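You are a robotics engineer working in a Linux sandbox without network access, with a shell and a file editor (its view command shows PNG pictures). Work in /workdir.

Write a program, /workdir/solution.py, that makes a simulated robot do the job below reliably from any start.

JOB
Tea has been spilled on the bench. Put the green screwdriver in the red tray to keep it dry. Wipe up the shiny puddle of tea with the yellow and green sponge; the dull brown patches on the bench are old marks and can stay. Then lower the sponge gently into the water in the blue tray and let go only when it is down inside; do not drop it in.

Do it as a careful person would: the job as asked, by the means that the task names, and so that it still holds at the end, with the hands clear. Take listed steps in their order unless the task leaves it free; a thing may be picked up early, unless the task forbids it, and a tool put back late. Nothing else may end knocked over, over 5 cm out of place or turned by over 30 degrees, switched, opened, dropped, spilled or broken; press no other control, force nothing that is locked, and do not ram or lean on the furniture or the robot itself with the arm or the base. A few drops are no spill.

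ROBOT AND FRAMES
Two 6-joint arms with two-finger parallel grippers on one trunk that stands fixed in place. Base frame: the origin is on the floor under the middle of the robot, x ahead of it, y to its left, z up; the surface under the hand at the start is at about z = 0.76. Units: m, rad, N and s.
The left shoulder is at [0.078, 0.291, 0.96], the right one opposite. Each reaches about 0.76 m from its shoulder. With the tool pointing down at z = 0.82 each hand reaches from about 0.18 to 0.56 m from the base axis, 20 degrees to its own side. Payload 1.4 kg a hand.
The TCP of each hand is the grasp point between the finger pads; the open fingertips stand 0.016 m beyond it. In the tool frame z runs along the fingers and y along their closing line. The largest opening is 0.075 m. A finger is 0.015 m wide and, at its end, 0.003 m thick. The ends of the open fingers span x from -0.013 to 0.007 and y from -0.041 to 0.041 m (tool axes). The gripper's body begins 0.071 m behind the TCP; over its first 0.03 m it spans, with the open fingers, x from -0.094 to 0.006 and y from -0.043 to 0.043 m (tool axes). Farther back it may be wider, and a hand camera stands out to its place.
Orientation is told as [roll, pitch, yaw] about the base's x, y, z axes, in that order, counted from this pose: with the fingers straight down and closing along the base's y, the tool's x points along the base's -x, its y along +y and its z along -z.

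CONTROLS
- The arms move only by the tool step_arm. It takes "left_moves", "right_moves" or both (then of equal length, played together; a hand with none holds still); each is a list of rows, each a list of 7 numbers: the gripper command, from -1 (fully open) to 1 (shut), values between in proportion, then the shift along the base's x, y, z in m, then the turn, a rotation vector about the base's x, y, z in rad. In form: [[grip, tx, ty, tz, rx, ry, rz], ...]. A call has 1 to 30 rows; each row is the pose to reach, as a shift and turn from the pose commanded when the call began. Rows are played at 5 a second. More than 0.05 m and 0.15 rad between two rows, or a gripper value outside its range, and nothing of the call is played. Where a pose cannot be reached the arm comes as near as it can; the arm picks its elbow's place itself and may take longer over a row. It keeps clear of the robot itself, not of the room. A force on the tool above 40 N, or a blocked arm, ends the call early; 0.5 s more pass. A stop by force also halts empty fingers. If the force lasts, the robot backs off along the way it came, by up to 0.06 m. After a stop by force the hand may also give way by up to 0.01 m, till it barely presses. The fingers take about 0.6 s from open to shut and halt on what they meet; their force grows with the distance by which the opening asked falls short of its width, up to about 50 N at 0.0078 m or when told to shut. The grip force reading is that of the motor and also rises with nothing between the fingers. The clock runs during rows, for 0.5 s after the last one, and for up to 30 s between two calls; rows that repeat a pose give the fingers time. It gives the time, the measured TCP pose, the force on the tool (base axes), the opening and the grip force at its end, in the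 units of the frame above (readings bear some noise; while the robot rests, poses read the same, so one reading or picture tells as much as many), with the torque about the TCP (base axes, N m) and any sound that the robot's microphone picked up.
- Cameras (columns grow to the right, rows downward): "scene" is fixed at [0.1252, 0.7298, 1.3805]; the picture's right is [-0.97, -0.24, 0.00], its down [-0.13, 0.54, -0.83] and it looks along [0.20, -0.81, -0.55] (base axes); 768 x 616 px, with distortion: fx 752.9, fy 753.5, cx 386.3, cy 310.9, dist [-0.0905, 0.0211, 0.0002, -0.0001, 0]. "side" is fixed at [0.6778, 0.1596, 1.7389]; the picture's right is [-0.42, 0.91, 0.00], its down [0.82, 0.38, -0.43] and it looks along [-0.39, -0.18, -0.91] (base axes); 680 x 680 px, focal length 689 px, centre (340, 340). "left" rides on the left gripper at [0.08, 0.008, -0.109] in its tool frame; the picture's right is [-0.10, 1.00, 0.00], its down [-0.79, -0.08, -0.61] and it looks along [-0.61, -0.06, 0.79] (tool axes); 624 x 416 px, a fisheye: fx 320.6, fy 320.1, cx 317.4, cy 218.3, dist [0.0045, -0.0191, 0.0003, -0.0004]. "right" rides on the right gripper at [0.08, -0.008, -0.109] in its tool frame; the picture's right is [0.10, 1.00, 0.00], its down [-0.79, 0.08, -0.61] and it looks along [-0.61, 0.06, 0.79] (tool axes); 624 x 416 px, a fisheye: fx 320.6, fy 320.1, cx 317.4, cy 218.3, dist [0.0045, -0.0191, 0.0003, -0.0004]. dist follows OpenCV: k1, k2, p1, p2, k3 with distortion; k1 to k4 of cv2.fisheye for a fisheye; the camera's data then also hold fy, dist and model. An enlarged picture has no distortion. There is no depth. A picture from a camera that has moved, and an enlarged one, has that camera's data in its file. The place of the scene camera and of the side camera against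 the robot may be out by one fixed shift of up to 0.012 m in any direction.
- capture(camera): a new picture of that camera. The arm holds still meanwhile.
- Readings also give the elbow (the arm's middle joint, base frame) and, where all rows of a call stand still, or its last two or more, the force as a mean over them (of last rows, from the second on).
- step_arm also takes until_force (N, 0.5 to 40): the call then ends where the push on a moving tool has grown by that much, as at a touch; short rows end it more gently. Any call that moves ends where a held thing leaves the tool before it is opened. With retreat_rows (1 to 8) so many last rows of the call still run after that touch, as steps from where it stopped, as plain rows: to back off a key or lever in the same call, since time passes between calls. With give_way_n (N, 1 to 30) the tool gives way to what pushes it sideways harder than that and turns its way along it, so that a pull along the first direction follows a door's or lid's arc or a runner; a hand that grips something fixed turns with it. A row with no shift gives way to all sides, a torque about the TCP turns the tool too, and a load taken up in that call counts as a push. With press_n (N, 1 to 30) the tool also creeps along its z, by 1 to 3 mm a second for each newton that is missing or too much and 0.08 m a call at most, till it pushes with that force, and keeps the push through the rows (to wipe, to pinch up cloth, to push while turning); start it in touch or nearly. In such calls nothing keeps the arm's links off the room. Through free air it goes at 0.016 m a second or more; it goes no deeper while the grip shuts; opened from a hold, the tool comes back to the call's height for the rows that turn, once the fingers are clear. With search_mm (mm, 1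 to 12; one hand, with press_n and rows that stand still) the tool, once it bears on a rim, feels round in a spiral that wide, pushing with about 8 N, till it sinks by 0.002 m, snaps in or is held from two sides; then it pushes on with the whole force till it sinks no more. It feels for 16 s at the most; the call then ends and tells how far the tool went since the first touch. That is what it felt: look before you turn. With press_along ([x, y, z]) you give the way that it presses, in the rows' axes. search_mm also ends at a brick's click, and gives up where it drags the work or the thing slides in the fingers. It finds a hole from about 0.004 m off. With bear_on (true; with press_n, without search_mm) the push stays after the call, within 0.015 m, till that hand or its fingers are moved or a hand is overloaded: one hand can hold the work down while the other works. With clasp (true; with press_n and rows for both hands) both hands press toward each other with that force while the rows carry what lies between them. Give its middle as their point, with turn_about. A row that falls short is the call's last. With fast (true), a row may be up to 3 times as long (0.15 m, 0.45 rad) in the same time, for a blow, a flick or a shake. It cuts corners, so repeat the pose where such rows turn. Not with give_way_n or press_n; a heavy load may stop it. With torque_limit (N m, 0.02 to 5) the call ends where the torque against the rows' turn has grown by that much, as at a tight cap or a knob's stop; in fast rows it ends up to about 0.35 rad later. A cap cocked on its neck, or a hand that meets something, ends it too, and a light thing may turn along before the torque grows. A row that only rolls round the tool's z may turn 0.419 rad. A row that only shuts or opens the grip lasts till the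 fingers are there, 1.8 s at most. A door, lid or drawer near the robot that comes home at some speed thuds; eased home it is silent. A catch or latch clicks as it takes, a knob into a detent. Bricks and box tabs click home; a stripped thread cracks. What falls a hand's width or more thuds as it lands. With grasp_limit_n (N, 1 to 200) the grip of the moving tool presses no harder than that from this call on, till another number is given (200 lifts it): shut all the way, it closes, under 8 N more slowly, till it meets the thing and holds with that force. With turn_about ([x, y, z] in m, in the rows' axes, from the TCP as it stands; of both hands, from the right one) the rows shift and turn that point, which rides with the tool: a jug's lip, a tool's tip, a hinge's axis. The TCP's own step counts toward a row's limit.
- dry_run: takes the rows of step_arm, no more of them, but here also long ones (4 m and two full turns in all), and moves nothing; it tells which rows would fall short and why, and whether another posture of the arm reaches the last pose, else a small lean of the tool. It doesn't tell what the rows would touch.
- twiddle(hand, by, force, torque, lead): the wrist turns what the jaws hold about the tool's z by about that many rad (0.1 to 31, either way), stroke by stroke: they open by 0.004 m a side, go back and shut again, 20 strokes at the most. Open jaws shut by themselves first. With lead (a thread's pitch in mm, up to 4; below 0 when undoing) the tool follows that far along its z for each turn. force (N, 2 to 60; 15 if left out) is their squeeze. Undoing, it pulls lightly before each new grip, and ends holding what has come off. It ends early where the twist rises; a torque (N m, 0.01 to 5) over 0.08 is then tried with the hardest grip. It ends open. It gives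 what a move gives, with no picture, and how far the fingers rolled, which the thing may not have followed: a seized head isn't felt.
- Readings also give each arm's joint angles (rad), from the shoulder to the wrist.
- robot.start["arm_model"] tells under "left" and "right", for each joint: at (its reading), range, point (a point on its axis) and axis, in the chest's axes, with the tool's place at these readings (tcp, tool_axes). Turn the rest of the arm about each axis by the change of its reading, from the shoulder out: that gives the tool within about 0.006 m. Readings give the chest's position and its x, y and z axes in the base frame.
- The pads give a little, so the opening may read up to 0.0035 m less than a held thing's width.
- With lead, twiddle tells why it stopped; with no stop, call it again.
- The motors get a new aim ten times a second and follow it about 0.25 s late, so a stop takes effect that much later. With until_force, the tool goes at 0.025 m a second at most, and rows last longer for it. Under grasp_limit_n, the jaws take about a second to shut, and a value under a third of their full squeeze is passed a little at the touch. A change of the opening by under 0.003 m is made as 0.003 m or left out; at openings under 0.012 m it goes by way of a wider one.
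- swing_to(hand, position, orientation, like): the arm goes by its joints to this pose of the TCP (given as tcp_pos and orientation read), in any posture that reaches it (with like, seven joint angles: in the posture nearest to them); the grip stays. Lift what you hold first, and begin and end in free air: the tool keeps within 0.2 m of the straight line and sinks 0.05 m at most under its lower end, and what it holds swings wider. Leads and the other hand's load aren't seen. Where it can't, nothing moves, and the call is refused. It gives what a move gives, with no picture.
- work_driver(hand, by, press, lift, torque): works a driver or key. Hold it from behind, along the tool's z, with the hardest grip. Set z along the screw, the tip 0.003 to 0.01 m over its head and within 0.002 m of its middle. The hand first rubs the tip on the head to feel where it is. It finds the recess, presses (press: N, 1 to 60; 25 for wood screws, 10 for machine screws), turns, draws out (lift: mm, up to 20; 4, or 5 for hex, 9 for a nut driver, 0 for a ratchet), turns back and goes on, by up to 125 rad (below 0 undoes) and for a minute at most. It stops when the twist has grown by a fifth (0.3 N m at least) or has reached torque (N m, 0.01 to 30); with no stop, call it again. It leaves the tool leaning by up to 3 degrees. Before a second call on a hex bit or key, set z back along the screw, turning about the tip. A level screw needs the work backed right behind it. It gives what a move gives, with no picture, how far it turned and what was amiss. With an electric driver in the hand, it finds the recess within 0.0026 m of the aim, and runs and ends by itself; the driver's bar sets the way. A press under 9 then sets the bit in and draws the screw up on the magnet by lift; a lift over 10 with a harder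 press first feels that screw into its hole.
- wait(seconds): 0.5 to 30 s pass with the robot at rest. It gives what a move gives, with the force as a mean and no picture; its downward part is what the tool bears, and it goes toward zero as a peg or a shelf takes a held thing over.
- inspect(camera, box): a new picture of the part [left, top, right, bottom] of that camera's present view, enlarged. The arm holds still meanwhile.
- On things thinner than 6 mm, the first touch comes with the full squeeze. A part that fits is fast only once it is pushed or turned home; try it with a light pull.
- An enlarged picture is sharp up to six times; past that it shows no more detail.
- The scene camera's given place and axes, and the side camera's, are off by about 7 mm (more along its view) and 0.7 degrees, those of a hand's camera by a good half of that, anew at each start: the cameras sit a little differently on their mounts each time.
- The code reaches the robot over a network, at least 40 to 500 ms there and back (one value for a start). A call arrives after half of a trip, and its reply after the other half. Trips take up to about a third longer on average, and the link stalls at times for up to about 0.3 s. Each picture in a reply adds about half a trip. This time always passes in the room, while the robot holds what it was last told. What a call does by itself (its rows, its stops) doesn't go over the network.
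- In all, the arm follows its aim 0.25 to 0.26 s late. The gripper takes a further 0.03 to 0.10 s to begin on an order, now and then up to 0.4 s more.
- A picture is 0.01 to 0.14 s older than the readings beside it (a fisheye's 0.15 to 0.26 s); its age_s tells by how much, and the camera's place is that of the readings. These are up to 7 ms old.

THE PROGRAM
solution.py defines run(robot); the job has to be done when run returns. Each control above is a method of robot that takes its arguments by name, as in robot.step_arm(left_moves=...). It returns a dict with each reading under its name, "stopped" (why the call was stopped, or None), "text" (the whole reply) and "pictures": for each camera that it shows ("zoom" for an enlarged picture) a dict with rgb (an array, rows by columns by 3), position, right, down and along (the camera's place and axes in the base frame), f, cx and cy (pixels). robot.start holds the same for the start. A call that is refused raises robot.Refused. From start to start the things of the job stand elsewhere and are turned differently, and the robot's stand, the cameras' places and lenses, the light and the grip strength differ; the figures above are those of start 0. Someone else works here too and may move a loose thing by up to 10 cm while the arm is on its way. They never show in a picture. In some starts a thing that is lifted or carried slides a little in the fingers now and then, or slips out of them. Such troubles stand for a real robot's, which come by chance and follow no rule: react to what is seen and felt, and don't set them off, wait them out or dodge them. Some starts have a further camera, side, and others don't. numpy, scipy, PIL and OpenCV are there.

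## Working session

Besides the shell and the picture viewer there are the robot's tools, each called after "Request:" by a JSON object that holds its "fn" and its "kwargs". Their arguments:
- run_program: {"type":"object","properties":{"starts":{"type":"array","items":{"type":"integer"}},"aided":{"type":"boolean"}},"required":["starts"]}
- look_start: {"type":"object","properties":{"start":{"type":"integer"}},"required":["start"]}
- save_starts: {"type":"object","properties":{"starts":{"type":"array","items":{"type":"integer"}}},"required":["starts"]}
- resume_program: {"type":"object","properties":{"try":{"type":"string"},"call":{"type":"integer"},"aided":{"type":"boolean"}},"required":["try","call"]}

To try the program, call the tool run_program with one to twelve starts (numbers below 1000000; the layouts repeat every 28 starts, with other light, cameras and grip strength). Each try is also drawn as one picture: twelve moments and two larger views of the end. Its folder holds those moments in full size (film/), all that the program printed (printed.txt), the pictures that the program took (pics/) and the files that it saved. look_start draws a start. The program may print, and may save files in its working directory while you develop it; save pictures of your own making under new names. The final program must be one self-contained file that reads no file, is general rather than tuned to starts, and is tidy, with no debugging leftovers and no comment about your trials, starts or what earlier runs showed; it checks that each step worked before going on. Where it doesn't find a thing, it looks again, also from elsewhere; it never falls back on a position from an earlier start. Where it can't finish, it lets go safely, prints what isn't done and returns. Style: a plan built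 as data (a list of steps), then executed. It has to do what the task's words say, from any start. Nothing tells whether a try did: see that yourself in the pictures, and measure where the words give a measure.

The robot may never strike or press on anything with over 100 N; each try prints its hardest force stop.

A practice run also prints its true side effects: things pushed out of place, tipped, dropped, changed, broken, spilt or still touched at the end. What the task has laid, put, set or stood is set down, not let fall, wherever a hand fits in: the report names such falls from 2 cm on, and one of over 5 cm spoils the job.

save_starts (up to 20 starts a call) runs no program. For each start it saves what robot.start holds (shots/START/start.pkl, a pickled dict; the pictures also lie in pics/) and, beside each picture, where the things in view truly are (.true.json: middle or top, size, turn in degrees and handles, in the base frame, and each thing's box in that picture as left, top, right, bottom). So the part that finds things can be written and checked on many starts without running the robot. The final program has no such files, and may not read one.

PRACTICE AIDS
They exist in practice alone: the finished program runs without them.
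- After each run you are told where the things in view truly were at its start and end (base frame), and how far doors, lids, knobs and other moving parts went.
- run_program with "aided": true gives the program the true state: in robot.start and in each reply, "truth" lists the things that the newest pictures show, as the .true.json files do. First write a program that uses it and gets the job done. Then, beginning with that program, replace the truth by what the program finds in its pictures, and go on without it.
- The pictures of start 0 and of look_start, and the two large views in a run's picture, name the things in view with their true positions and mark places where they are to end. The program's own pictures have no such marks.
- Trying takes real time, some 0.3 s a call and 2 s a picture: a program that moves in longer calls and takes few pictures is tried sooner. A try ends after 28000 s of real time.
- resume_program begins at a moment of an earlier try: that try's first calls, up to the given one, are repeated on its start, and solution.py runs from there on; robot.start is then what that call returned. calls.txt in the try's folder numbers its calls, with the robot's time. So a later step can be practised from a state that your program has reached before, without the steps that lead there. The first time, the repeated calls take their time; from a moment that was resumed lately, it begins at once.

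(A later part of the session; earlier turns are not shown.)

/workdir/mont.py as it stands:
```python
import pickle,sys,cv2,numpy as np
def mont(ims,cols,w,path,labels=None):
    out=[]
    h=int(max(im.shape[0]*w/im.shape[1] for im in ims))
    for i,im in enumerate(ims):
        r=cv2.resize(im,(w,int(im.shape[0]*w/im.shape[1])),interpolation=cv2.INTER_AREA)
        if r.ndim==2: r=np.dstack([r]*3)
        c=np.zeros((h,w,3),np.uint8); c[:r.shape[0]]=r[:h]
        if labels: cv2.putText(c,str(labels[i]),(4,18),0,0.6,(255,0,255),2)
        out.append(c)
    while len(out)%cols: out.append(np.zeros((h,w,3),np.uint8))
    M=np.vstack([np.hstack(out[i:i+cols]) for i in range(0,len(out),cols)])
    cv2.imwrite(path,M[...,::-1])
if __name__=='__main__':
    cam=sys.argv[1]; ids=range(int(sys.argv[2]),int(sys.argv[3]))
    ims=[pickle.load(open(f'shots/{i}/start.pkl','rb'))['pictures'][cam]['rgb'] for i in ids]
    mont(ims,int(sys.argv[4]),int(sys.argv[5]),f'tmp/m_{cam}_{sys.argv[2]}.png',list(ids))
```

```bash
cd /workdir && cat src/e_plan.py src/f_tea.py src/z_dev.py
```

```text
# ------------------------------------------------------------------ choosing poses

BEAM = (frame((0.03, 0, 0.80)), np.array([0.25, 0.90, 0.10]))
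CLUTTER_HEIGHT = 0.03
WIPE_MARGIN = 0.018
TIP_GAP = {"screwdriver": 0.0025, "sponge": 0.009}
GRASP_OPENING = {"screwdriver": 0.036, "sponge": FULL_OPENING}
RELEASE_OPENING = {"screwdriver": 0.030, "sponge": FULL_OPENING}
BODY = {
    "screwdriver": np.vstack([rounded_rectangle(HANDLE, 0.004, -0.008)[::3],
                              [(x, 0, -0.002) for x in HANDLE[0] / 2 + np.array([0.5, 1]) * SHAFT]]),
    "sponge": np.vstack([rounded_rectangle(SPONGE, 0.008, -0.016)[::2],
                         [(0, y, -0.016) for y in (-SPONGE[1] / 2, SPONGE[1] / 2)]]),
}


def grid_of(*axes):
    return np.stack(np.meshgrid(*axes, indexing="ij"), -1).reshape(-1, len(axes))


def clearance(world, points, ignore=()):
    """Least distance of each set of points from the trays' walls, the loose things and the robot's beam."""
    solids = [(*BEAM, False)] + [(world.pose(t), SIZE[t], t in TRAYS) for t in world.known if t not in ignore]
    least = np.full(points.shape[:-2], 1.0)
    for pose, size, hollow in solids:
        local = carry(np.linalg.inv(pose), points)
        level = box_distance(local, size)
        if hollow:
            level = np.maximum(level, -level - TRAY_WALL)
        above = local[..., 2] - size[2] / 2
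        least = np.minimum(least, np.hypot(np.maximum(level, 0), np.maximum(above, 0)).min(-1))
    return least


def hand_clearance(world, tools, opening, thing):
    """As clearance, for the hand; all but the fingers must also pass over the bench's clutter."""
    local = hand_points(opening)
    points = carry(tools, local)
    over_clutter = points[..., local[:, 2] < -0.06, 2].min(-1) - BENCH - CLUTTER_HEIGHT
    return np.minimum(clearance(world, points, [thing]), over_clutter)


def grasp_of(thing, flip, lean):
    """The tool's pose in the thing's frame, with the fingers closing across its width."""
    height = TIP_GAP[thing] - SIZE[thing][2] / 2 + FINGER_REACH * np.cos(lean) + 0.007 * np.sin(lean)
    along = 0.003 if thing == "screwdriver" else 0.0
    return (frame((along, 0, height), (0, 0, flip)) @ frame((-0.012 * np.sin(lean), 0, 0), (0, -lean, 0)) @ DOWN)


def within_reach(arm, tools):
    """A quick first test: whether the wrist would be near enough to the shoulder."""
    wrists = carry(tools, np.array([[-0.044, 0.0, -0.2]]))[:, 0]
    return np.linalg.norm(wrists - arm.chain.points[1], axis=1) < 0.545


def best_reachable(arm, tools, costs, spare=0.02):
    """Index and cost of the cheapest pose that the arm reaches, there and a little above."""
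    order = [i for i in np.argsort(costs) if np.isfinite(costs[i])]
    best = (None, np.inf)
    for first in range(0, min(len(order), 1500), 250):
        batch = np.array(order[first:first + 250])
        if costs[batch[0]] > best[1]:
            break
        room = arm.room(tools[batch])
        batch, room = batch[room > spare], room[room > spare]
        if len(batch):
            room = np.minimum(room, arm.room(raised(tools[batch], 0.06)))
            total = np.where(room > spare, costs[batch] + 8 * np.maximum(0.25 - room, 0), np.inf)
            best = min(best, (batch[total.argmin()], total.min()), key=lambda choice: choice[1])
    return best


def choose_laying(world, arm, thing, tray, grasp):
    """The tool's pose for laying the thing well inside the tray, and how awkward it is."""
    places = grid_of(np.arange(-0.06, 0.061, 0.01), np.arange(-0.045, 0.046, 0.015), np.arange(24) * np.pi / 12)
    middles = np.c_[places[:, :2], np.full(len(places), TRAY_FLOOR + (SIZE[thing][2] - TRAY[2]) / 2)]
    flat = frame(middles, places[:, 2:] * [0, 0, 1])
    inside = -box_distance(carry(flat, BODY[thing]), TRAY).max(-1) - TRAY_WALL
    flat, inside = world.pose(tray) @ flat[inside > 0.010], inside[inside > 0.010]
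    if thing == "screwdriver":
        tilts = [((angle, 0, 0), 1.5 * abs(angle) + 2 * angle ** 2) for angle in np.radians(np.arange(-48, 49, 8))]
    else:
        sense = -np.sign(grasp[1, 1])
        tilts = [((0, sense * angle, 0), 15 * angle) for angle in np.radians([0, 5, 10, 16])]
    tools, costs = [], []
    for turn, penalty in tilts:
        poses = flat @ frame(turn=turn) @ grasp
        keep = within_reach(arm, poses)
        free = np.minimum(inside[keep], hand_clearance(world, poses[keep], RELEASE_OPENING[thing], thing))
        tools.append(poses[keep])
        costs.append(np.where(free > 0.008, penalty + 120 * np.maximum(0.028 - free, 0) - 5 * inside[keep], np.inf))
    tools, costs = np.concatenate(tools), np.concatenate(costs)
    index, cost = best_reachable(arm, tools, costs)
    return (None if index is None else tools[index]), cost


def choose_grasp(world, arms, thing, tray, extra_cost=lambda arm, grasp: 0.0):
    """The hand and the grasp with which the thing can best be both taken and laid in its tray."""
    leans = np.radians([0, 18, 32] if thing == "screwdriver" else [0, 10, 18, 25, 31, 36])
    options = []
    for arm in arms:
        for flip, lean in grid_of([0, np.pi], leans):
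            grasp = grasp_of(thing, flip, lean)
            tool = world.pose(thing) @ grasp
            ways = np.array([backed(tool, by) for by in (0, 0.04, 0.09)])
            room = arm.room(ways).min()
            free = hand_clearance(world, ways, GRASP_OPENING[thing], thing).min()
            if room > 0.05 and free > 0.004:
                span = np.linalg.norm(tool[:2, 3] - arm.chain.points[0, :2])
                cost = 8 * max(0.25 - room, 0) + 100 * max(0.02 - free, 0) + 2 * lean + 4 * span
                options.append((cost, arm, grasp, ways))
    best = (np.inf, None, None)
    for cost, arm, grasp, ways in sorted(options, key=lambda option: option[0]):
        if cost < best[0]:
            cost += choose_laying(world, arm, thing, tray, grasp)[1]
        if cost < best[0]:
            cost += extra_cost(arm, grasp)
        if cost < best[0] and arm.can_follow([raised(ways[2], 0.03), *ways[::-1]]):
            best = (cost, arm, grasp)
    return best[1:]


# ------------------------------------------------------------------ the tea

class Surface:
    """What pictures show of the bench top, as weighted votes for each cell."""

    GRID = Grid((0.12, -0.45), (0.80, 0.45), 0.002)

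    def __init__(self):
        self.tinted, self.glossy, self.white, self.seen = np.zeros((4, *self.GRID.shape))

    def add(self, views):
        points = self.GRID.at(BENCH)
        for view in views:
            uv = view.pixels(points)
            hue, sat = sample(view.hue, uv), sample(view.sat, uv)
            exposed = np.clip((0.97 - view.burnt) / 0.3, 0.02, 1)
            weight = view.trust(points) * (sample(~view.hidden, uv) > 0.99) * exposed
            amber = (hue > 30) & (hue < 58) & (sat > 0.12) & (sat < 0.48)
            rough = cv2.medianBlur(np.abs(sat - cv2.blur(sat, (5, 5))), 5) / np.maximum(sat, 0.01)
            self.tinted += weight * filled(amber)
            self.glossy += weight * (amber & (sat > 0.24) & (rough < 0.022))
            self.white += weight * ((sat < 0.12) & (sample(view.val, uv) > 0.5))
            self.seen += weight

    def puddle(self):
        """The cells of a smooth, amber patch amid white bench, or None.  Old marks are mottled and greyer."""
        count, labels = cv2.connectedComponents(opened(self.tinted > 0.4 * self.seen, 2).astype(np.uint8))
        best, most = None, 0.0004
        for patch in (labels == i for i in range(1, count)):
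            around = grown(patch, 6) & ~patch
            gloss = self.glossy[patch].sum() / self.seen[patch].sum()
            area = gloss * patch.sum() * self.GRID.step ** 2
            in_full_view = (self.seen[around] > 0.2).mean() > 0.9
            if gloss > 0.2 and area > most and in_full_view and self.white[around].sum() > 0.6 * self.seen[around].sum():
                best, most = filled(patch), area
        return best

    def clean(self):
        return self.white > 0.7 * self.seen

    def bare(self):
        return self.white + self.tinted > 0.3 * self.seen

    def amber(self):
        return opened(self.tinted > 0.3 * self.seen, 1)


def choose_strokes(world, arm, grasp, tea, clutter):
    """Four poses of the tool, the ends of two lanes that sweep the sponge over the tea, and their cost."""
    points = Surface.GRID.xy[tea]
    middle = (points.min(0) + points.max(0)) / 2
    points = points[::len(points) // 200 + 1] - middle
    lanes, stations = np.arange(-0.04, 0.041, 0.005), np.arange(-0.08, 0.081, 0.01)
    first, second = np.nonzero(np.triu(np.tril(np.ones((17, 17)), 8), 1))
    start, end = np.nonzero(np.triu(np.ones((17, 17)), 6))
    plans = []
    for yaw in np.arange(24) * np.pi / 12:
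        base = frame((*middle, BENCH + SPONGE[2] / 2), (0, 0, yaw))
        if arm.room([base @ grasp])[0] < 0:
            continue
        sponges = base @ frame(grid_of(lanes, stations, [0]))
        rims = carry(sponges, BODY["sponge"])
        free = np.minimum(clearance(world, rims), hand_clearance(world, sponges @ grasp, SPONGE[1], "sponge"))
        harm = 1e3 * ((free < 0.008) | ~within_reach(arm, sponges @ grasp)) + 10 * np.maximum(0.018 - free, 0)
        harm += 0.1 * clutter[Surface.GRID.cell(rims)].sum(1)
        sums = np.pad(harm.reshape(17, 17).cumsum(0).cumsum(1), ((1, 0), (1, 0)))
        sums = sums[second + 1] - sums[first]
        u, v = (points @ base[:2, :2]).T
        off_lane = np.minimum(np.abs(u - lanes[first, None]), np.abs(u - lanes[second, None]))
        across = np.clip((SPONGE[0] / 2 - off_lane) / WIPE_MARGIN, 0, 1)
        along = np.clip(np.minimum(v - stations[start, None], stations[end, None] - v) / (2 * WIPE_MARGIN) + 0.55, 0, 1)
        costs = 100 * (1 - across @ along.T / len(points)) + sums[:, end + 1] - sums[:, start]
        costs += 0.02 * ((second - first)[:, None] + end - start)
        i, j = np.unravel_index(costs.argmin(), costs.shape)
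        corners = np.c_[lanes[[first[i], first[i], second[i], second[i]]],
                        stations[[start[j], end[j], end[j], start[j]]], np.zeros(4)]
        tools = base @ frame(corners) @ grasp
        room = arm.room(tools).min()
        if room > 0.04 and costs[i, j] < 90:
            plans.append((tools, costs[i, j] + 8 * max(0.25 - room, 0)))
    return min(plans, key=lambda plan: plan[1], default=(None, np.inf))


# ---- development wrapper (not part of the final program)
import pickle as _pk, traceback as _tb
_run = run
_LOG = []
def _truth(reply):
    o = {}
    for t in reply.get('truth') or []:
        n = t['name']
        if n == 'terminal screwdriver':
            y = np.radians(t['yaw']); o['screwdriver'] = np.array([t['centre'][0]-0.0315*np.cos(y), t['centre'][1]-0.0315*np.sin(y), y])
        if n == 'tray reject': o['red tray'] = np.array([*t['top'][:2], np.radians(t['yaw'])])
        if n == 'TO TEST tray': o['blue tray'] = np.array([*t['centre'][:2], np.radians(t['yaw'])])
        if n == 'sponge':
            c = np.array(t['corners'])[:, :2]; a, b = c[1]-c[0], c[2]-c[1]; d = a if a@a > b@b else b
            o['sponge'] = np.array([*t['centre'][:2], np.arctan2(d[1], d[0])])
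    return o
class _Spy:
    def __init__(s, robot): s.r = robot; s.start = robot.start; s.Refused = robot.Refused; s.n = 0; s.truth = _truth(robot.start); s.raw = {}
    def __getattr__(s, name):
        def call(**k):
            r = getattr(s.r, name)(**k); s.n += 1
            _LOG.append((name, k, {a: b for a, b in r.items() if a != 'pictures'}, {c: ({a: b for a, b in p.items() if a != 'rgb'}, cv2.imencode('.png', np.asarray(p['rgb']))[1]) for c, p in (r.get('pictures') or {}).items()}))
            s.truth.update(_truth(r)); s.raw.update({t['name']: t for t in r.get('truth') or []})
            extra = {a: b for a, b in r.items() if a not in s.start and 'joints allow' not in a and 'mean force' not in a and a not in ('taken', 'pictures')}
            if name == 'step_arm':
                h = 'left' if 'left_moves' in k else 'right'
                print(f"   #{s.n} t{r['t']} {h[0]} x{len(k[h+'_moves'])} {({a: b for a, b in k.items() if 'moves' not in a}) or ''} p{r[h+'_tcp_pos']} F{r[h+'_contact_force']} w{r[h+'_width']} g{r[h+'_grasp_force']}", ('STOP ' + r['stopped'][:110]) if r['stopped'] else '', {a: str(b)[:160] for a, b in extra.items() if a != 'stopped'} or '')
            elif name == 'dry_run' and any('short' in a for a in r): print('   dry', r['text'][:200])
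            return r
        return call
def run(robot):
    spy = _Spy(robot); take = Job.take_in
    def take_in(self, pictures):
        take(self, pictures); views = self.views; w = self.world; out = []
        for t in SIZE:
            if t in w.known:
                x = w.x[w.slot[t]]; sb = ''.join(c[0].upper() if c == 'side' else c[0] for c in w.seen_by[t])
                if t in spy.truth: d = x - spy.truth[t]; out.append(f"{t[:3]}:{sb} e{d[0]*1000:.0f},{d[1]*1000:.0f},{np.degrees(wrap(d[2], np.pi)):.0f}")
                else: out.append(f"{t[:3]}:{sb} {x[0]*1000:.0f},{x[1]*1000:.0f},{np.degrees(wrap(x[2])):.0f}")
        for h in HANDS:
            if h in views: e = w.error(h); out.append(f"{h[0]}E {np.degrees(e[:3]).round(1)} {(e[3:]*1000).round(0)}")
        for a in self.arms.values():
            t = spy.raw.get({'screwdriver': 'terminal screwdriver'}.get(a.load, a.load))
            if t: m = (a.pose @ a.hold @ frame((0.0315 * (a.load == 'screwdriver'), 0, 0))); out.append(f"held est {m[:3, 3].round(3)} tilt {np.degrees(np.arcsin(m[2, :2])).round(0)} true {t['centre']} {t.get('foot_top_z', t.get('top_z'))} {t.get('tilt', '')}")
        print(f"  look #{spy.n}", ' | '.join(out)); _LOG.append(('look', {c: v.pose for c, v in views.items()}, {a.hand: (a.pose, None if a.hold is None else a.hold.copy(), a.load) for a in self.arms.values()}, w.x.copy()))
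    Job.take_in = take_in
    try: _run(spy)
    finally:
        Job.take_in = take
        _pk.dump(({a: b for a, b in robot.start.items()}, _LOG), open('log.pkl', 'wb'))
        for _ in range(14): print('.')
```

```bash
cd /workdir && cat src/g_job.py; cat logv.py edges.py
```

```text
# ------------------------------------------------------------------ the job

PARKED = {"left": frame((0.29, 0.35, 0.97), (0, 0, -0.5)) @ DOWN,
          "right": frame((0.29, -0.33, 0.97), (0, 0, 0.6)) @ DOWN}
LOOKOUTS = [(hand, frame((x, side * y, 0.98), (0, 0, side * yaw)) @ DOWN)
            for x, y, yaw in ((0.36, 0.08, -0.3), (0.50, 0.20, 0.0), (0.30, 0.22, 0.0), (0.42, 0.42, 0.3))
            for hand, side in (("left", 1), ("right", -1))]
GRIP_FORCE = {"screwdriver": 35, "sponge": 8}
HELD_WIDTH = {"screwdriver": (0.009, 0.024), "sponge": (0.015, 0.07)}
TRAVEL_HEIGHT = BENCH + 0.11
CARRY_GAP = 0.062
DOWNWARD = [0, 0, -1]


def apart(pose, other, shift, turn):
    """Whether two poses differ by more than this shift or this turn."""
    return (np.linalg.norm(pose[:3, 3] - other[:3, 3]) > shift
            or np.linalg.norm(turn_of(pose @ np.linalg.inv(other))) > turn)


class Job:
    """The robot's skills.  Each checks its own outcome and raises Setback if that is not as meant."""

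    def __init__(self, robot):
        self.robot = robot
        self.world = World()
        self.arms = {hand: Arm(robot, hand, self.world) for hand in HANDS}
        self.fixed = [name for name in ("scene", "side") if name in robot.start["pictures"]]
        self.puddle = self.tea = self.watched = None
        self.clutter = np.ones(Surface.GRID.shape, bool)
        self.views = {}
        self.take_in(robot.start["pictures"])

    # -- looking

    def take_in(self, pictures):
        self.views = {name: View(name, picture) for name, picture in pictures.items() if name in self.world.slot}
        for name, view in self.views.items():
            arm = self.arms.get(name)
            if arm:
                if arm.grip == -1 and arm.width > FULL_OPENING - 0.001:
                    arm.mount.learn(view, arm.reading)
                view.given[:3, 3] += arm.reading[:3, :3] @ arm.mount.shift
                view.pivot = arm.reading[:3, 3]
                self.world.hand_moved(name, np.linalg.norm(arm.joints - arm.joints_at_look))
                arm.joints_at_look = arm.joints
            else:
                view.hide(np.vstack([arm.balls() for arm in self.arms.values()]))
            view.pose = view.corrected(self.world.error(name))
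            for holder in self.arms.values():
                if holder.load:
                    view.blank(carry(holder.pose @ holder.hold, grid_of(*np.outer(SIZE[holder.load], [-0.5, 0.5]))))
        held = [arm.load for arm in self.arms.values()]
        self.world.update(list(self.views.values()), [thing for thing in SIZE if thing not in held])

    def look(self, *hands):
        """New pictures from the fixed cameras and from these hands."""
        self.take_in({name: self.robot.capture(camera=name)["pictures"][name] for name in [*self.fixed, *hands]})

    def search(self, found, what):
        """Looks from one place after another, with the free hands, until found() is true."""
        if found():
            return
        self.look(*HANDS)
        for hand, lookout in LOOKOUTS:
            if found():
                return
            arm = self.arms[hand]
            self.park(self.other(arm))
            if arm.load is None and arm.can_follow([lookout]):
                self.travel(arm, lookout)
                self.look(hand)
        if not found():
            raise Setback("cannot see the " + what)

    def find(self, *things):
        for thing in things:
            self.search(lambda: thing in self.world.known, thing)

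    # -- moving

    def other(self, arm):
        return self.arms[HANDS[1 - HANDS.index(arm.hand)]]

    def check(self, arm, stop):
        """Raises if the hand has lost its load or its move was stopped."""
        if arm.load and not (HELD_WIDTH[arm.load][0] < arm.width < HELD_WIDTH[arm.load][1] and arm.squeeze > 1):
            thing, arm.load = arm.load, None
            raise Setback("the %s is not in the fingers" % thing)
        if stop:
            raise Setback("the %s hand was stopped (%s)" % (arm.hand, stop))

    def move(self, arm, *goals, **options):
        self.check(arm, arm.move(*goals, **options))

    def travel(self, arm, goal):
        """Takes an empty hand to the goal, over everything on the bench."""
        def lifted(pose):
            return raised(pose, max(TRAVEL_HEIGHT - pose[2, 3], 0))
        self.move(arm, lifted(arm.pose), lifted(goal), goal)

    def park(self, arm):
        if arm.load is None and arm.miss(PARKED[arm.hand]) > 0.03:
            arm.open_to(FULL_OPENING)
            self.travel(arm, PARKED[arm.hand])

    def lift(self, arm):
        """Raises the load until it clears the trays' rims."""
        bottom = carry(arm.pose @ arm.hold, BODY[arm.load])[:, 2].min()
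        if bottom < BENCH + CARRY_GAP - 0.01:
            self.move(arm, raised(arm.pose, BENCH + CARRY_GAP - bottom), pace=0.015)

    def bring_over(self, arm, goal):
        self.lift(arm)
        self.move(arm, raised(goal, CARRY_GAP), pace=0.025)

    def touch_down(self, arm, goal):
        """Lets the load creep down until it bears on something, which must be at the goal's height."""
        for _ in range(3):
            before = arm.pose[2, 3]
            rows = int(np.clip((before - goal[2, 3]) / 0.003 + 5, 5, 22))
            self.check(arm, arm.play([arm.pose] * rows, press_n=2, press_along=DOWNWARD))
            if arm.pose[2, 3] < goal[2, 3] - 0.004 or arm.pose[2, 3] > before - 0.002:
                break
        print("touch", ((arm.pose - goal)[:3, 3] * 1000).round())
        if arm.pose[2, 3] > goal[2, 3] + 0.014:
            raise Setback("the %s met something on the way down" % arm.load)

    def let_go(self, arm, opening):
        arm.open_to(opening)
        arm.load = None
        arm.work_fingers(4)
        self.move(arm, backed(arm.pose, 0.03), raised(backed(arm.pose, 0.04), 0.06), pace=0.015)

    def set_aside(self, arm):
        """Sets the load down on a free part of the bench, near where it was taken from."""
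        thing, shifts = arm.load, grid_of(np.arange(-0.3, 0.31, 0.02), np.arange(-0.3, 0.31, 0.02), [0])
        places = frame(shifts) @ arm.taken_from
        tools, body = places @ np.linalg.inv(arm.hold), carry(places, BODY[thing])
        free = np.minimum(clearance(self.world, body), hand_clearance(self.world, tools, FULL_OPENING, thing)) > 0.01
        free &= within_reach(arm, tools) & ~grown(self.clutter | self.tea, 6)[Surface.GRID.cell(body)].any(1)
        free &= [self.world.tray_at(place[:2, 3]) is None for place in places]
        index, _ = best_reachable(arm, tools, np.where(free, 20 * np.linalg.norm(shifts, axis=1), np.inf))
        goal = arm.taken_from @ np.linalg.inv(arm.hold) if index is None else tools[index]
        self.bring_over(arm, goal)
        self.touch_down(arm, goal)
        self.let_go(arm, RELEASE_OPENING[thing])

    def recover(self):
        """After a setback: lifts the hands clear and takes a fresh look."""
        for arm in self.arms.values():
            if arm.load:
                self.lift(arm)
            elif arm.pose[2, 3] < TRAVEL_HEIGHT - 0.03:
                self.let_go(arm, arm.width + 0.012)
            self.park(arm)
        self.look(*HANDS)

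    # -- taking things

    def take(self, thing):
        """The arm that holds the thing, which is picked up first if need be."""
        for arm in self.arms.values():
            if arm.load == thing:
                return arm
        arm, grasp = self.approach(thing)
        self.straddle(arm, thing, grasp)
        arm.taken_from = self.world.pose(thing)
        arm.hold = np.linalg.inv(grasp)
        arm.hold[[0, 2], 3] = (np.linalg.inv(arm.pose) @ arm.taken_from)[[0, 2], 3]
        arm.open_to(0)
        stop = arm.work_fingers(8, grasp_limit_n=GRIP_FORCE[thing])
        arm.load = thing
        self.world.forget(thing)
        self.check(arm, stop)
        self.lift(arm)
        self.look(arm.hand)
        return arm

    def approach(self, thing):
        """Brings the best suited hand over the thing, until a look from there confirms the choice."""
        def wiping(arm, grasp):
            wet = thing == "sponge" and self.tea.any()
            return choose_strokes(self.world, arm, grasp, self.tea, self.clutter)[1] / 4 if wet else 0.0

        arm = grasp = None
        for _ in range(5):
            self.find(thing, HOME[thing])
            if arm and not apart(arm.pose, backed(self.world.pose(thing) @ grasp, 0.09), 0.025, 0.25):
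                return arm, grasp
            arm, grasp = choose_grasp(self.world, self.arms.values(), thing, HOME[thing], wiping)
            if arm is None:
                raise Setback("neither hand can take the %s to the %s" % (thing, HOME[thing]))
            self.park(self.other(arm))
            arm.open_to(FULL_OPENING)
            self.travel(arm, backed(self.world.pose(thing) @ grasp, 0.09))
            self.look(arm.hand)
            if thing == "screwdriver" and arm.hand in self.world.seen_by[thing]:
                print("shaft", self.world.find_shaft(self.views[arm.hand]))
        raise Setback("the %s does not stay where it is seen" % thing)

    def straddle(self, arm, thing, grasp):
        """Lines the open fingers up just over the thing, then lowers them around it."""
        planned = self.world.pose(thing)

        def offset(standoff):
            self.look(arm.hand)
            if thing not in self.world.known or apart(self.world.pose(thing), planned, 0.025, 0.3):
                raise Setback("the %s has moved" % thing)
            off = np.abs((np.linalg.inv(arm.pose) @ backed(self.world.pose(thing) @ grasp, standoff))[:3, 3])
            print("off", (off * 1000).round(1))
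            return off

        standoff = SIZE[thing][2] - TIP_GAP[thing] + 0.014
        for _ in range(4):
            self.move(arm, backed(self.world.pose(thing) @ grasp, standoff), pace=0.02)
            if (offset(standoff) < [0.006, 0.0025, 0.01]).all():
                break
        if GRASP_OPENING[thing] < FULL_OPENING:
            arm.open_to(GRASP_OPENING[thing])
            arm.work_fingers()
        for _ in range(3):
            arm.move(self.world.pose(thing) @ grasp, pace=0.008, until_force=18)
            if (offset(0) < [0.008, 0.007, 0.005]).all() and (arm.pose - self.world.pose(thing) @ grasp)[2, 3] < 0.0025:
                return
        raise Setback("the fingers do not get around the %s" % thing)

    # -- the steps of the plan

    def survey(self):
        surface = Surface()

        def puddle_found():
            surface.add(self.views.values())
            self.puddle = surface.puddle()
            return self.puddle is not None

        for arm in self.arms.values():
            self.park(arm)
        self.look(*HANDS)
        self.search(puddle_found, "puddle")
        self.tea = self.puddle
        self.watched = grown(self.puddle, 2) | (grown(self.puddle, 20) & ~grown(~surface.clean() & ~grown(self.puddle, 3), 4))
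        self.clutter = opened(~surface.bare(), 1)
        self.find(*SIZE)
        for thing in HOME:
            local = carry(np.linalg.inv(self.world.pose(thing)), Surface.GRID.at(BENCH))
            self.clutter &= box_distance(local, SIZE[thing]) > 0.012

    def put_away(self, thing):
        arm, tray, world = self.take(thing), HOME[thing], self.world
        planned = None
        for _ in range(6):
            self.find(tray)
            if planned is None or apart(world.pose(tray), planned, 0.012, 0.1):
                planned = world.pose(tray)
                tool, _ = choose_laying(world, arm, thing, tray, np.linalg.inv(arm.hold))
                if tool is None:
                    self.set_aside(arm)
                    raise Setback("the %s is out of reach with this grasp" % tray)
                in_tray = np.linalg.inv(planned) @ tool
            goal = world.pose(tray) @ in_tray
            if not apart(arm.pose, raised(goal, CARRY_GAP), 0.009, 0.08):
                break
            self.bring_over(arm, goal)
            self.look(arm.hand)
        self.touch_down(arm, goal)
        self.look(arm.hand)
        body = carry(np.linalg.inv(world.pose(tray)) @ arm.pose @ arm.hold, BODY[thing])
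        if tray not in world.known or box_distance(body, TRAY).max() > 0:
            raise Setback("the %s is not inside the %s" % (thing, tray))
        self.let_go(arm, RELEASE_OPENING[thing])
        self.look(arm.hand)
        self.park(arm)
        self.look(*HANDS)
        self.confirm(thing)

    def confirm(self, thing):
        self.find(thing, HOME[thing])
        if self.world.tray_at(self.world.pose(thing)[:2, 3]) != HOME[thing]:
            raise Setback("the %s does not lie in the %s" % (thing, HOME[thing]))

    def wipe_up(self, thing):
        arm = self.take(thing)
        for _ in range(4):
            tools = self.plan_strokes(arm)
            self.touch_down(arm, tools[0])
            tools = raised(tools, arm.pose[2, 3] - tools[0, 2, 3])
            self.move(arm, *tools[[1, 2, 3, 0, 1, 2, 3]], pace=0.009, press_n=4, press_along=DOWNWARD)
            self.lift(arm)
            left = self.tea_left(arm, frame(tools[:, :3, 3].mean(0) - tools[0, :3, 3]) @ tools[0])
            print("tea left cm2", left.sum() * 0.04)
            self.tea = grown(left, 4)
            if not left.any():
                return
        raise Setback("some tea stays on the bench")

    def plan_strokes(self, arm):
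        """Plans the strokes and brings the sponge over their start; plans anew if a tray has moved meanwhile."""
        for _ in range(3):
            trays = [self.world.pose(tray) for tray in TRAYS]
            tools, _ = choose_strokes(self.world, arm, np.linalg.inv(arm.hold), self.tea, self.clutter)
            if tools is None:
                self.set_aside(arm)
                raise Setback("the tea is out of reach with this grasp")
            print("strokes", (tools @ arm.hold)[:, :2, 3].round(3).tolist(), np.degrees(heading(tools[0] @ arm.hold)).round(), _)
            self.bring_over(arm, tools[0])
            self.look(arm.hand)
            if not any(apart(self.world.pose(tray), before, 0.008, 0.1) for tray, before in zip(TRAYS, trays)):
                self.bring_over(arm, tools[0])
                return tools
        raise Setback("the trays do not stay where they are seen")

    def tea_left(self, arm, tool):
        """Holds the sponge to one side of the wiped place, then to another, until all of it has been seen."""
        angles = np.arange(12) * np.pi / 6
        shifts = 0.14 * np.c_[np.cos(angles), np.sin(angles), np.zeros(12)]
        asides = frame(shifts) @ tool
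        over_red = box_distance(carry(np.linalg.inv(self.world.pose("red tray")) @ asides @ arm.hold, BODY["sponge"]), TRAY)
        costs = (over_red.min(1) < 0) - np.abs(shifts @ tool[:3, 1]) / 0.14 - 0.1 * np.sign(shifts[:, 1] * PARKED[arm.hand][1, 3])
        held_up = raised(asides, CARRY_GAP)
        usable = (arm.room(held_up) > 0.05) & (hand_clearance(self.world, held_up, SPONGE[1], "sponge") > 0.02)
        surface = Surface()
        for index in [i for i in np.argsort(costs) if usable[i]][:5]:
            if arm.can_follow([held_up[index]]):
                self.bring_over(arm, asides[index])
                self.look(*HANDS)
                surface.add(self.views.values())
                print("seen", (surface.seen[grown(self.puddle, 2)] > 0.3).mean())
                if (surface.seen[grown(self.puddle, 2)] > 0.3).mean() > 0.99:
                    return surface.amber() & self.watched
        raise Setback("cannot see the wiped place")

    def withdraw(self):
        for arm in self.arms.values():
            self.park(arm)
        for thing in HOME:
            self.confirm(thing)

    def give_up(self):
        """Sets down whatever is still held and draws the hands clear."""
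        for arm in self.arms.values():
            if arm.load:
                attempt(self, self.put_away, [arm.load], 1)
            if arm.load:
                attempt(self, self.set_aside, [arm], 2)
        attempt(self, self.recover, [], 2)


# ------------------------------------------------------------------ the plan

PLAN = [
    ("find the things and the puddle", Job.survey, []),
    ("put the screwdriver in the red tray", Job.put_away, ["screwdriver"]),
    ("wipe up the tea with the sponge", Job.wipe_up, ["sponge"]),
    ("lower the sponge into the water in the blue tray", Job.put_away, ["sponge"]),
    ("draw the hands clear and check the trays", Job.withdraw, []),
]


def attempt(job, action, arguments, tries):
    """Whether the action worked, in so many tries."""
    for number in range(tries):
        try:
            if number:
                job.recover()
            action(*arguments)
            return True
        except (Setback, job.robot.Refused) as setback:
            print("Setback:", setback)
    return False


def run(robot):
    job = Job(robot)
    for number, (words, action, arguments) in enumerate(PLAN):
        if not attempt(job, action, [job, *arguments], 6):
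            job.give_up()
            print("Not done:", "; ".join(step[0] for step in PLAN[number:]))
            return
        print("Done:", words)
import pickle, cv2, numpy as np
import core as C
from mont import mont
def looks(run):
    start, LOG = pickle.load(open(run+'/log.pkl','rb'))
    pics = dict(start['pictures']); out=[]; n=0; last=start
    for e in LOG:
        if e[0]=='look':
            vs={}
            for c,pose in e[1].items():
                p=pics[c]
                if not isinstance(p,dict):
                    p=dict(p[0],rgb=cv2.imdecode(p[1],1))
                vs[c]=(p,pose)
            out.append(dict(n=n,pics=vs,arms=e[2],x=e[3],last=last))
        else:
            n+=1
            pics.update(e[3])
            if 'left_tcp_pos' in e[2]: last=e[2]
    return start,LOG,out
def view(l,c):
    p,pose=l['pics'][c]; v=C.View(c,p); v.pose=pose; v.rgb=np.asarray(p['rgb']); return v
def ortho(v,lo,hi,step=0.001,z=0.76):
    g=C.Grid(lo,hi,step)
    return np.clip(C.sample(v.rgb,v.pixels(g.at(z))),0,255).astype(np.uint8)
import sys; sys.path.insert(0,'/workdir')
from logv import *
def draw(l,c,things=C.SIZE):
    w=C.World(); w.x=l['x'].copy(); w.known=set(C.SIZE)
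    v=view(l,c); im=v.rgb.copy()
    for h,(pose,hold,load) in l['arms'].items():
        if load: v.blank(C.carry(pose@hold,C.grid_of(*np.outer(C.SIZE[load],[-.5,.5]))))
    im[v.hidden]=(im[v.hidden]*0.7+[20,0,20]).astype(np.uint8)
    for t in things:
        pts=C.carry(w.pose(t),C.OUTLINE[t])
        if v.trust(pts.mean(0))<0.3: continue
        n=20 if t!='screwdriver' else 12
        for ring in pts.reshape(-1,n,3):
            ring=np.vstack([np.linspace(a,b,8) for a,b in zip(ring,np.roll(ring,-1,0))])
            cv2.polylines(im,[v.pixels(ring).round().astype(np.int32)],True,(255,255,0),1)
        r=v.edge_rays(t,pts)
        if r is not None:
            for p in v.pixels(r@v.pose[:3,:3].T+v.pose[:3,3]): cv2.circle(im,tuple(p.round().astype(int)),2,(0,255,255),-1)
    return im
if __name__=='__main__':
    ims=[];lab=[]
    for a in sys.argv[1:]:
        run,n,c=a.split(':'); s,L,ls=looks('runs/'+run)
        l=[l for l in ls if l['n']==int(n)][0]; ims.append(draw(l,c)); lab.append(a)
    mont(ims,2,700,'tmp/m1.png',lab)
```

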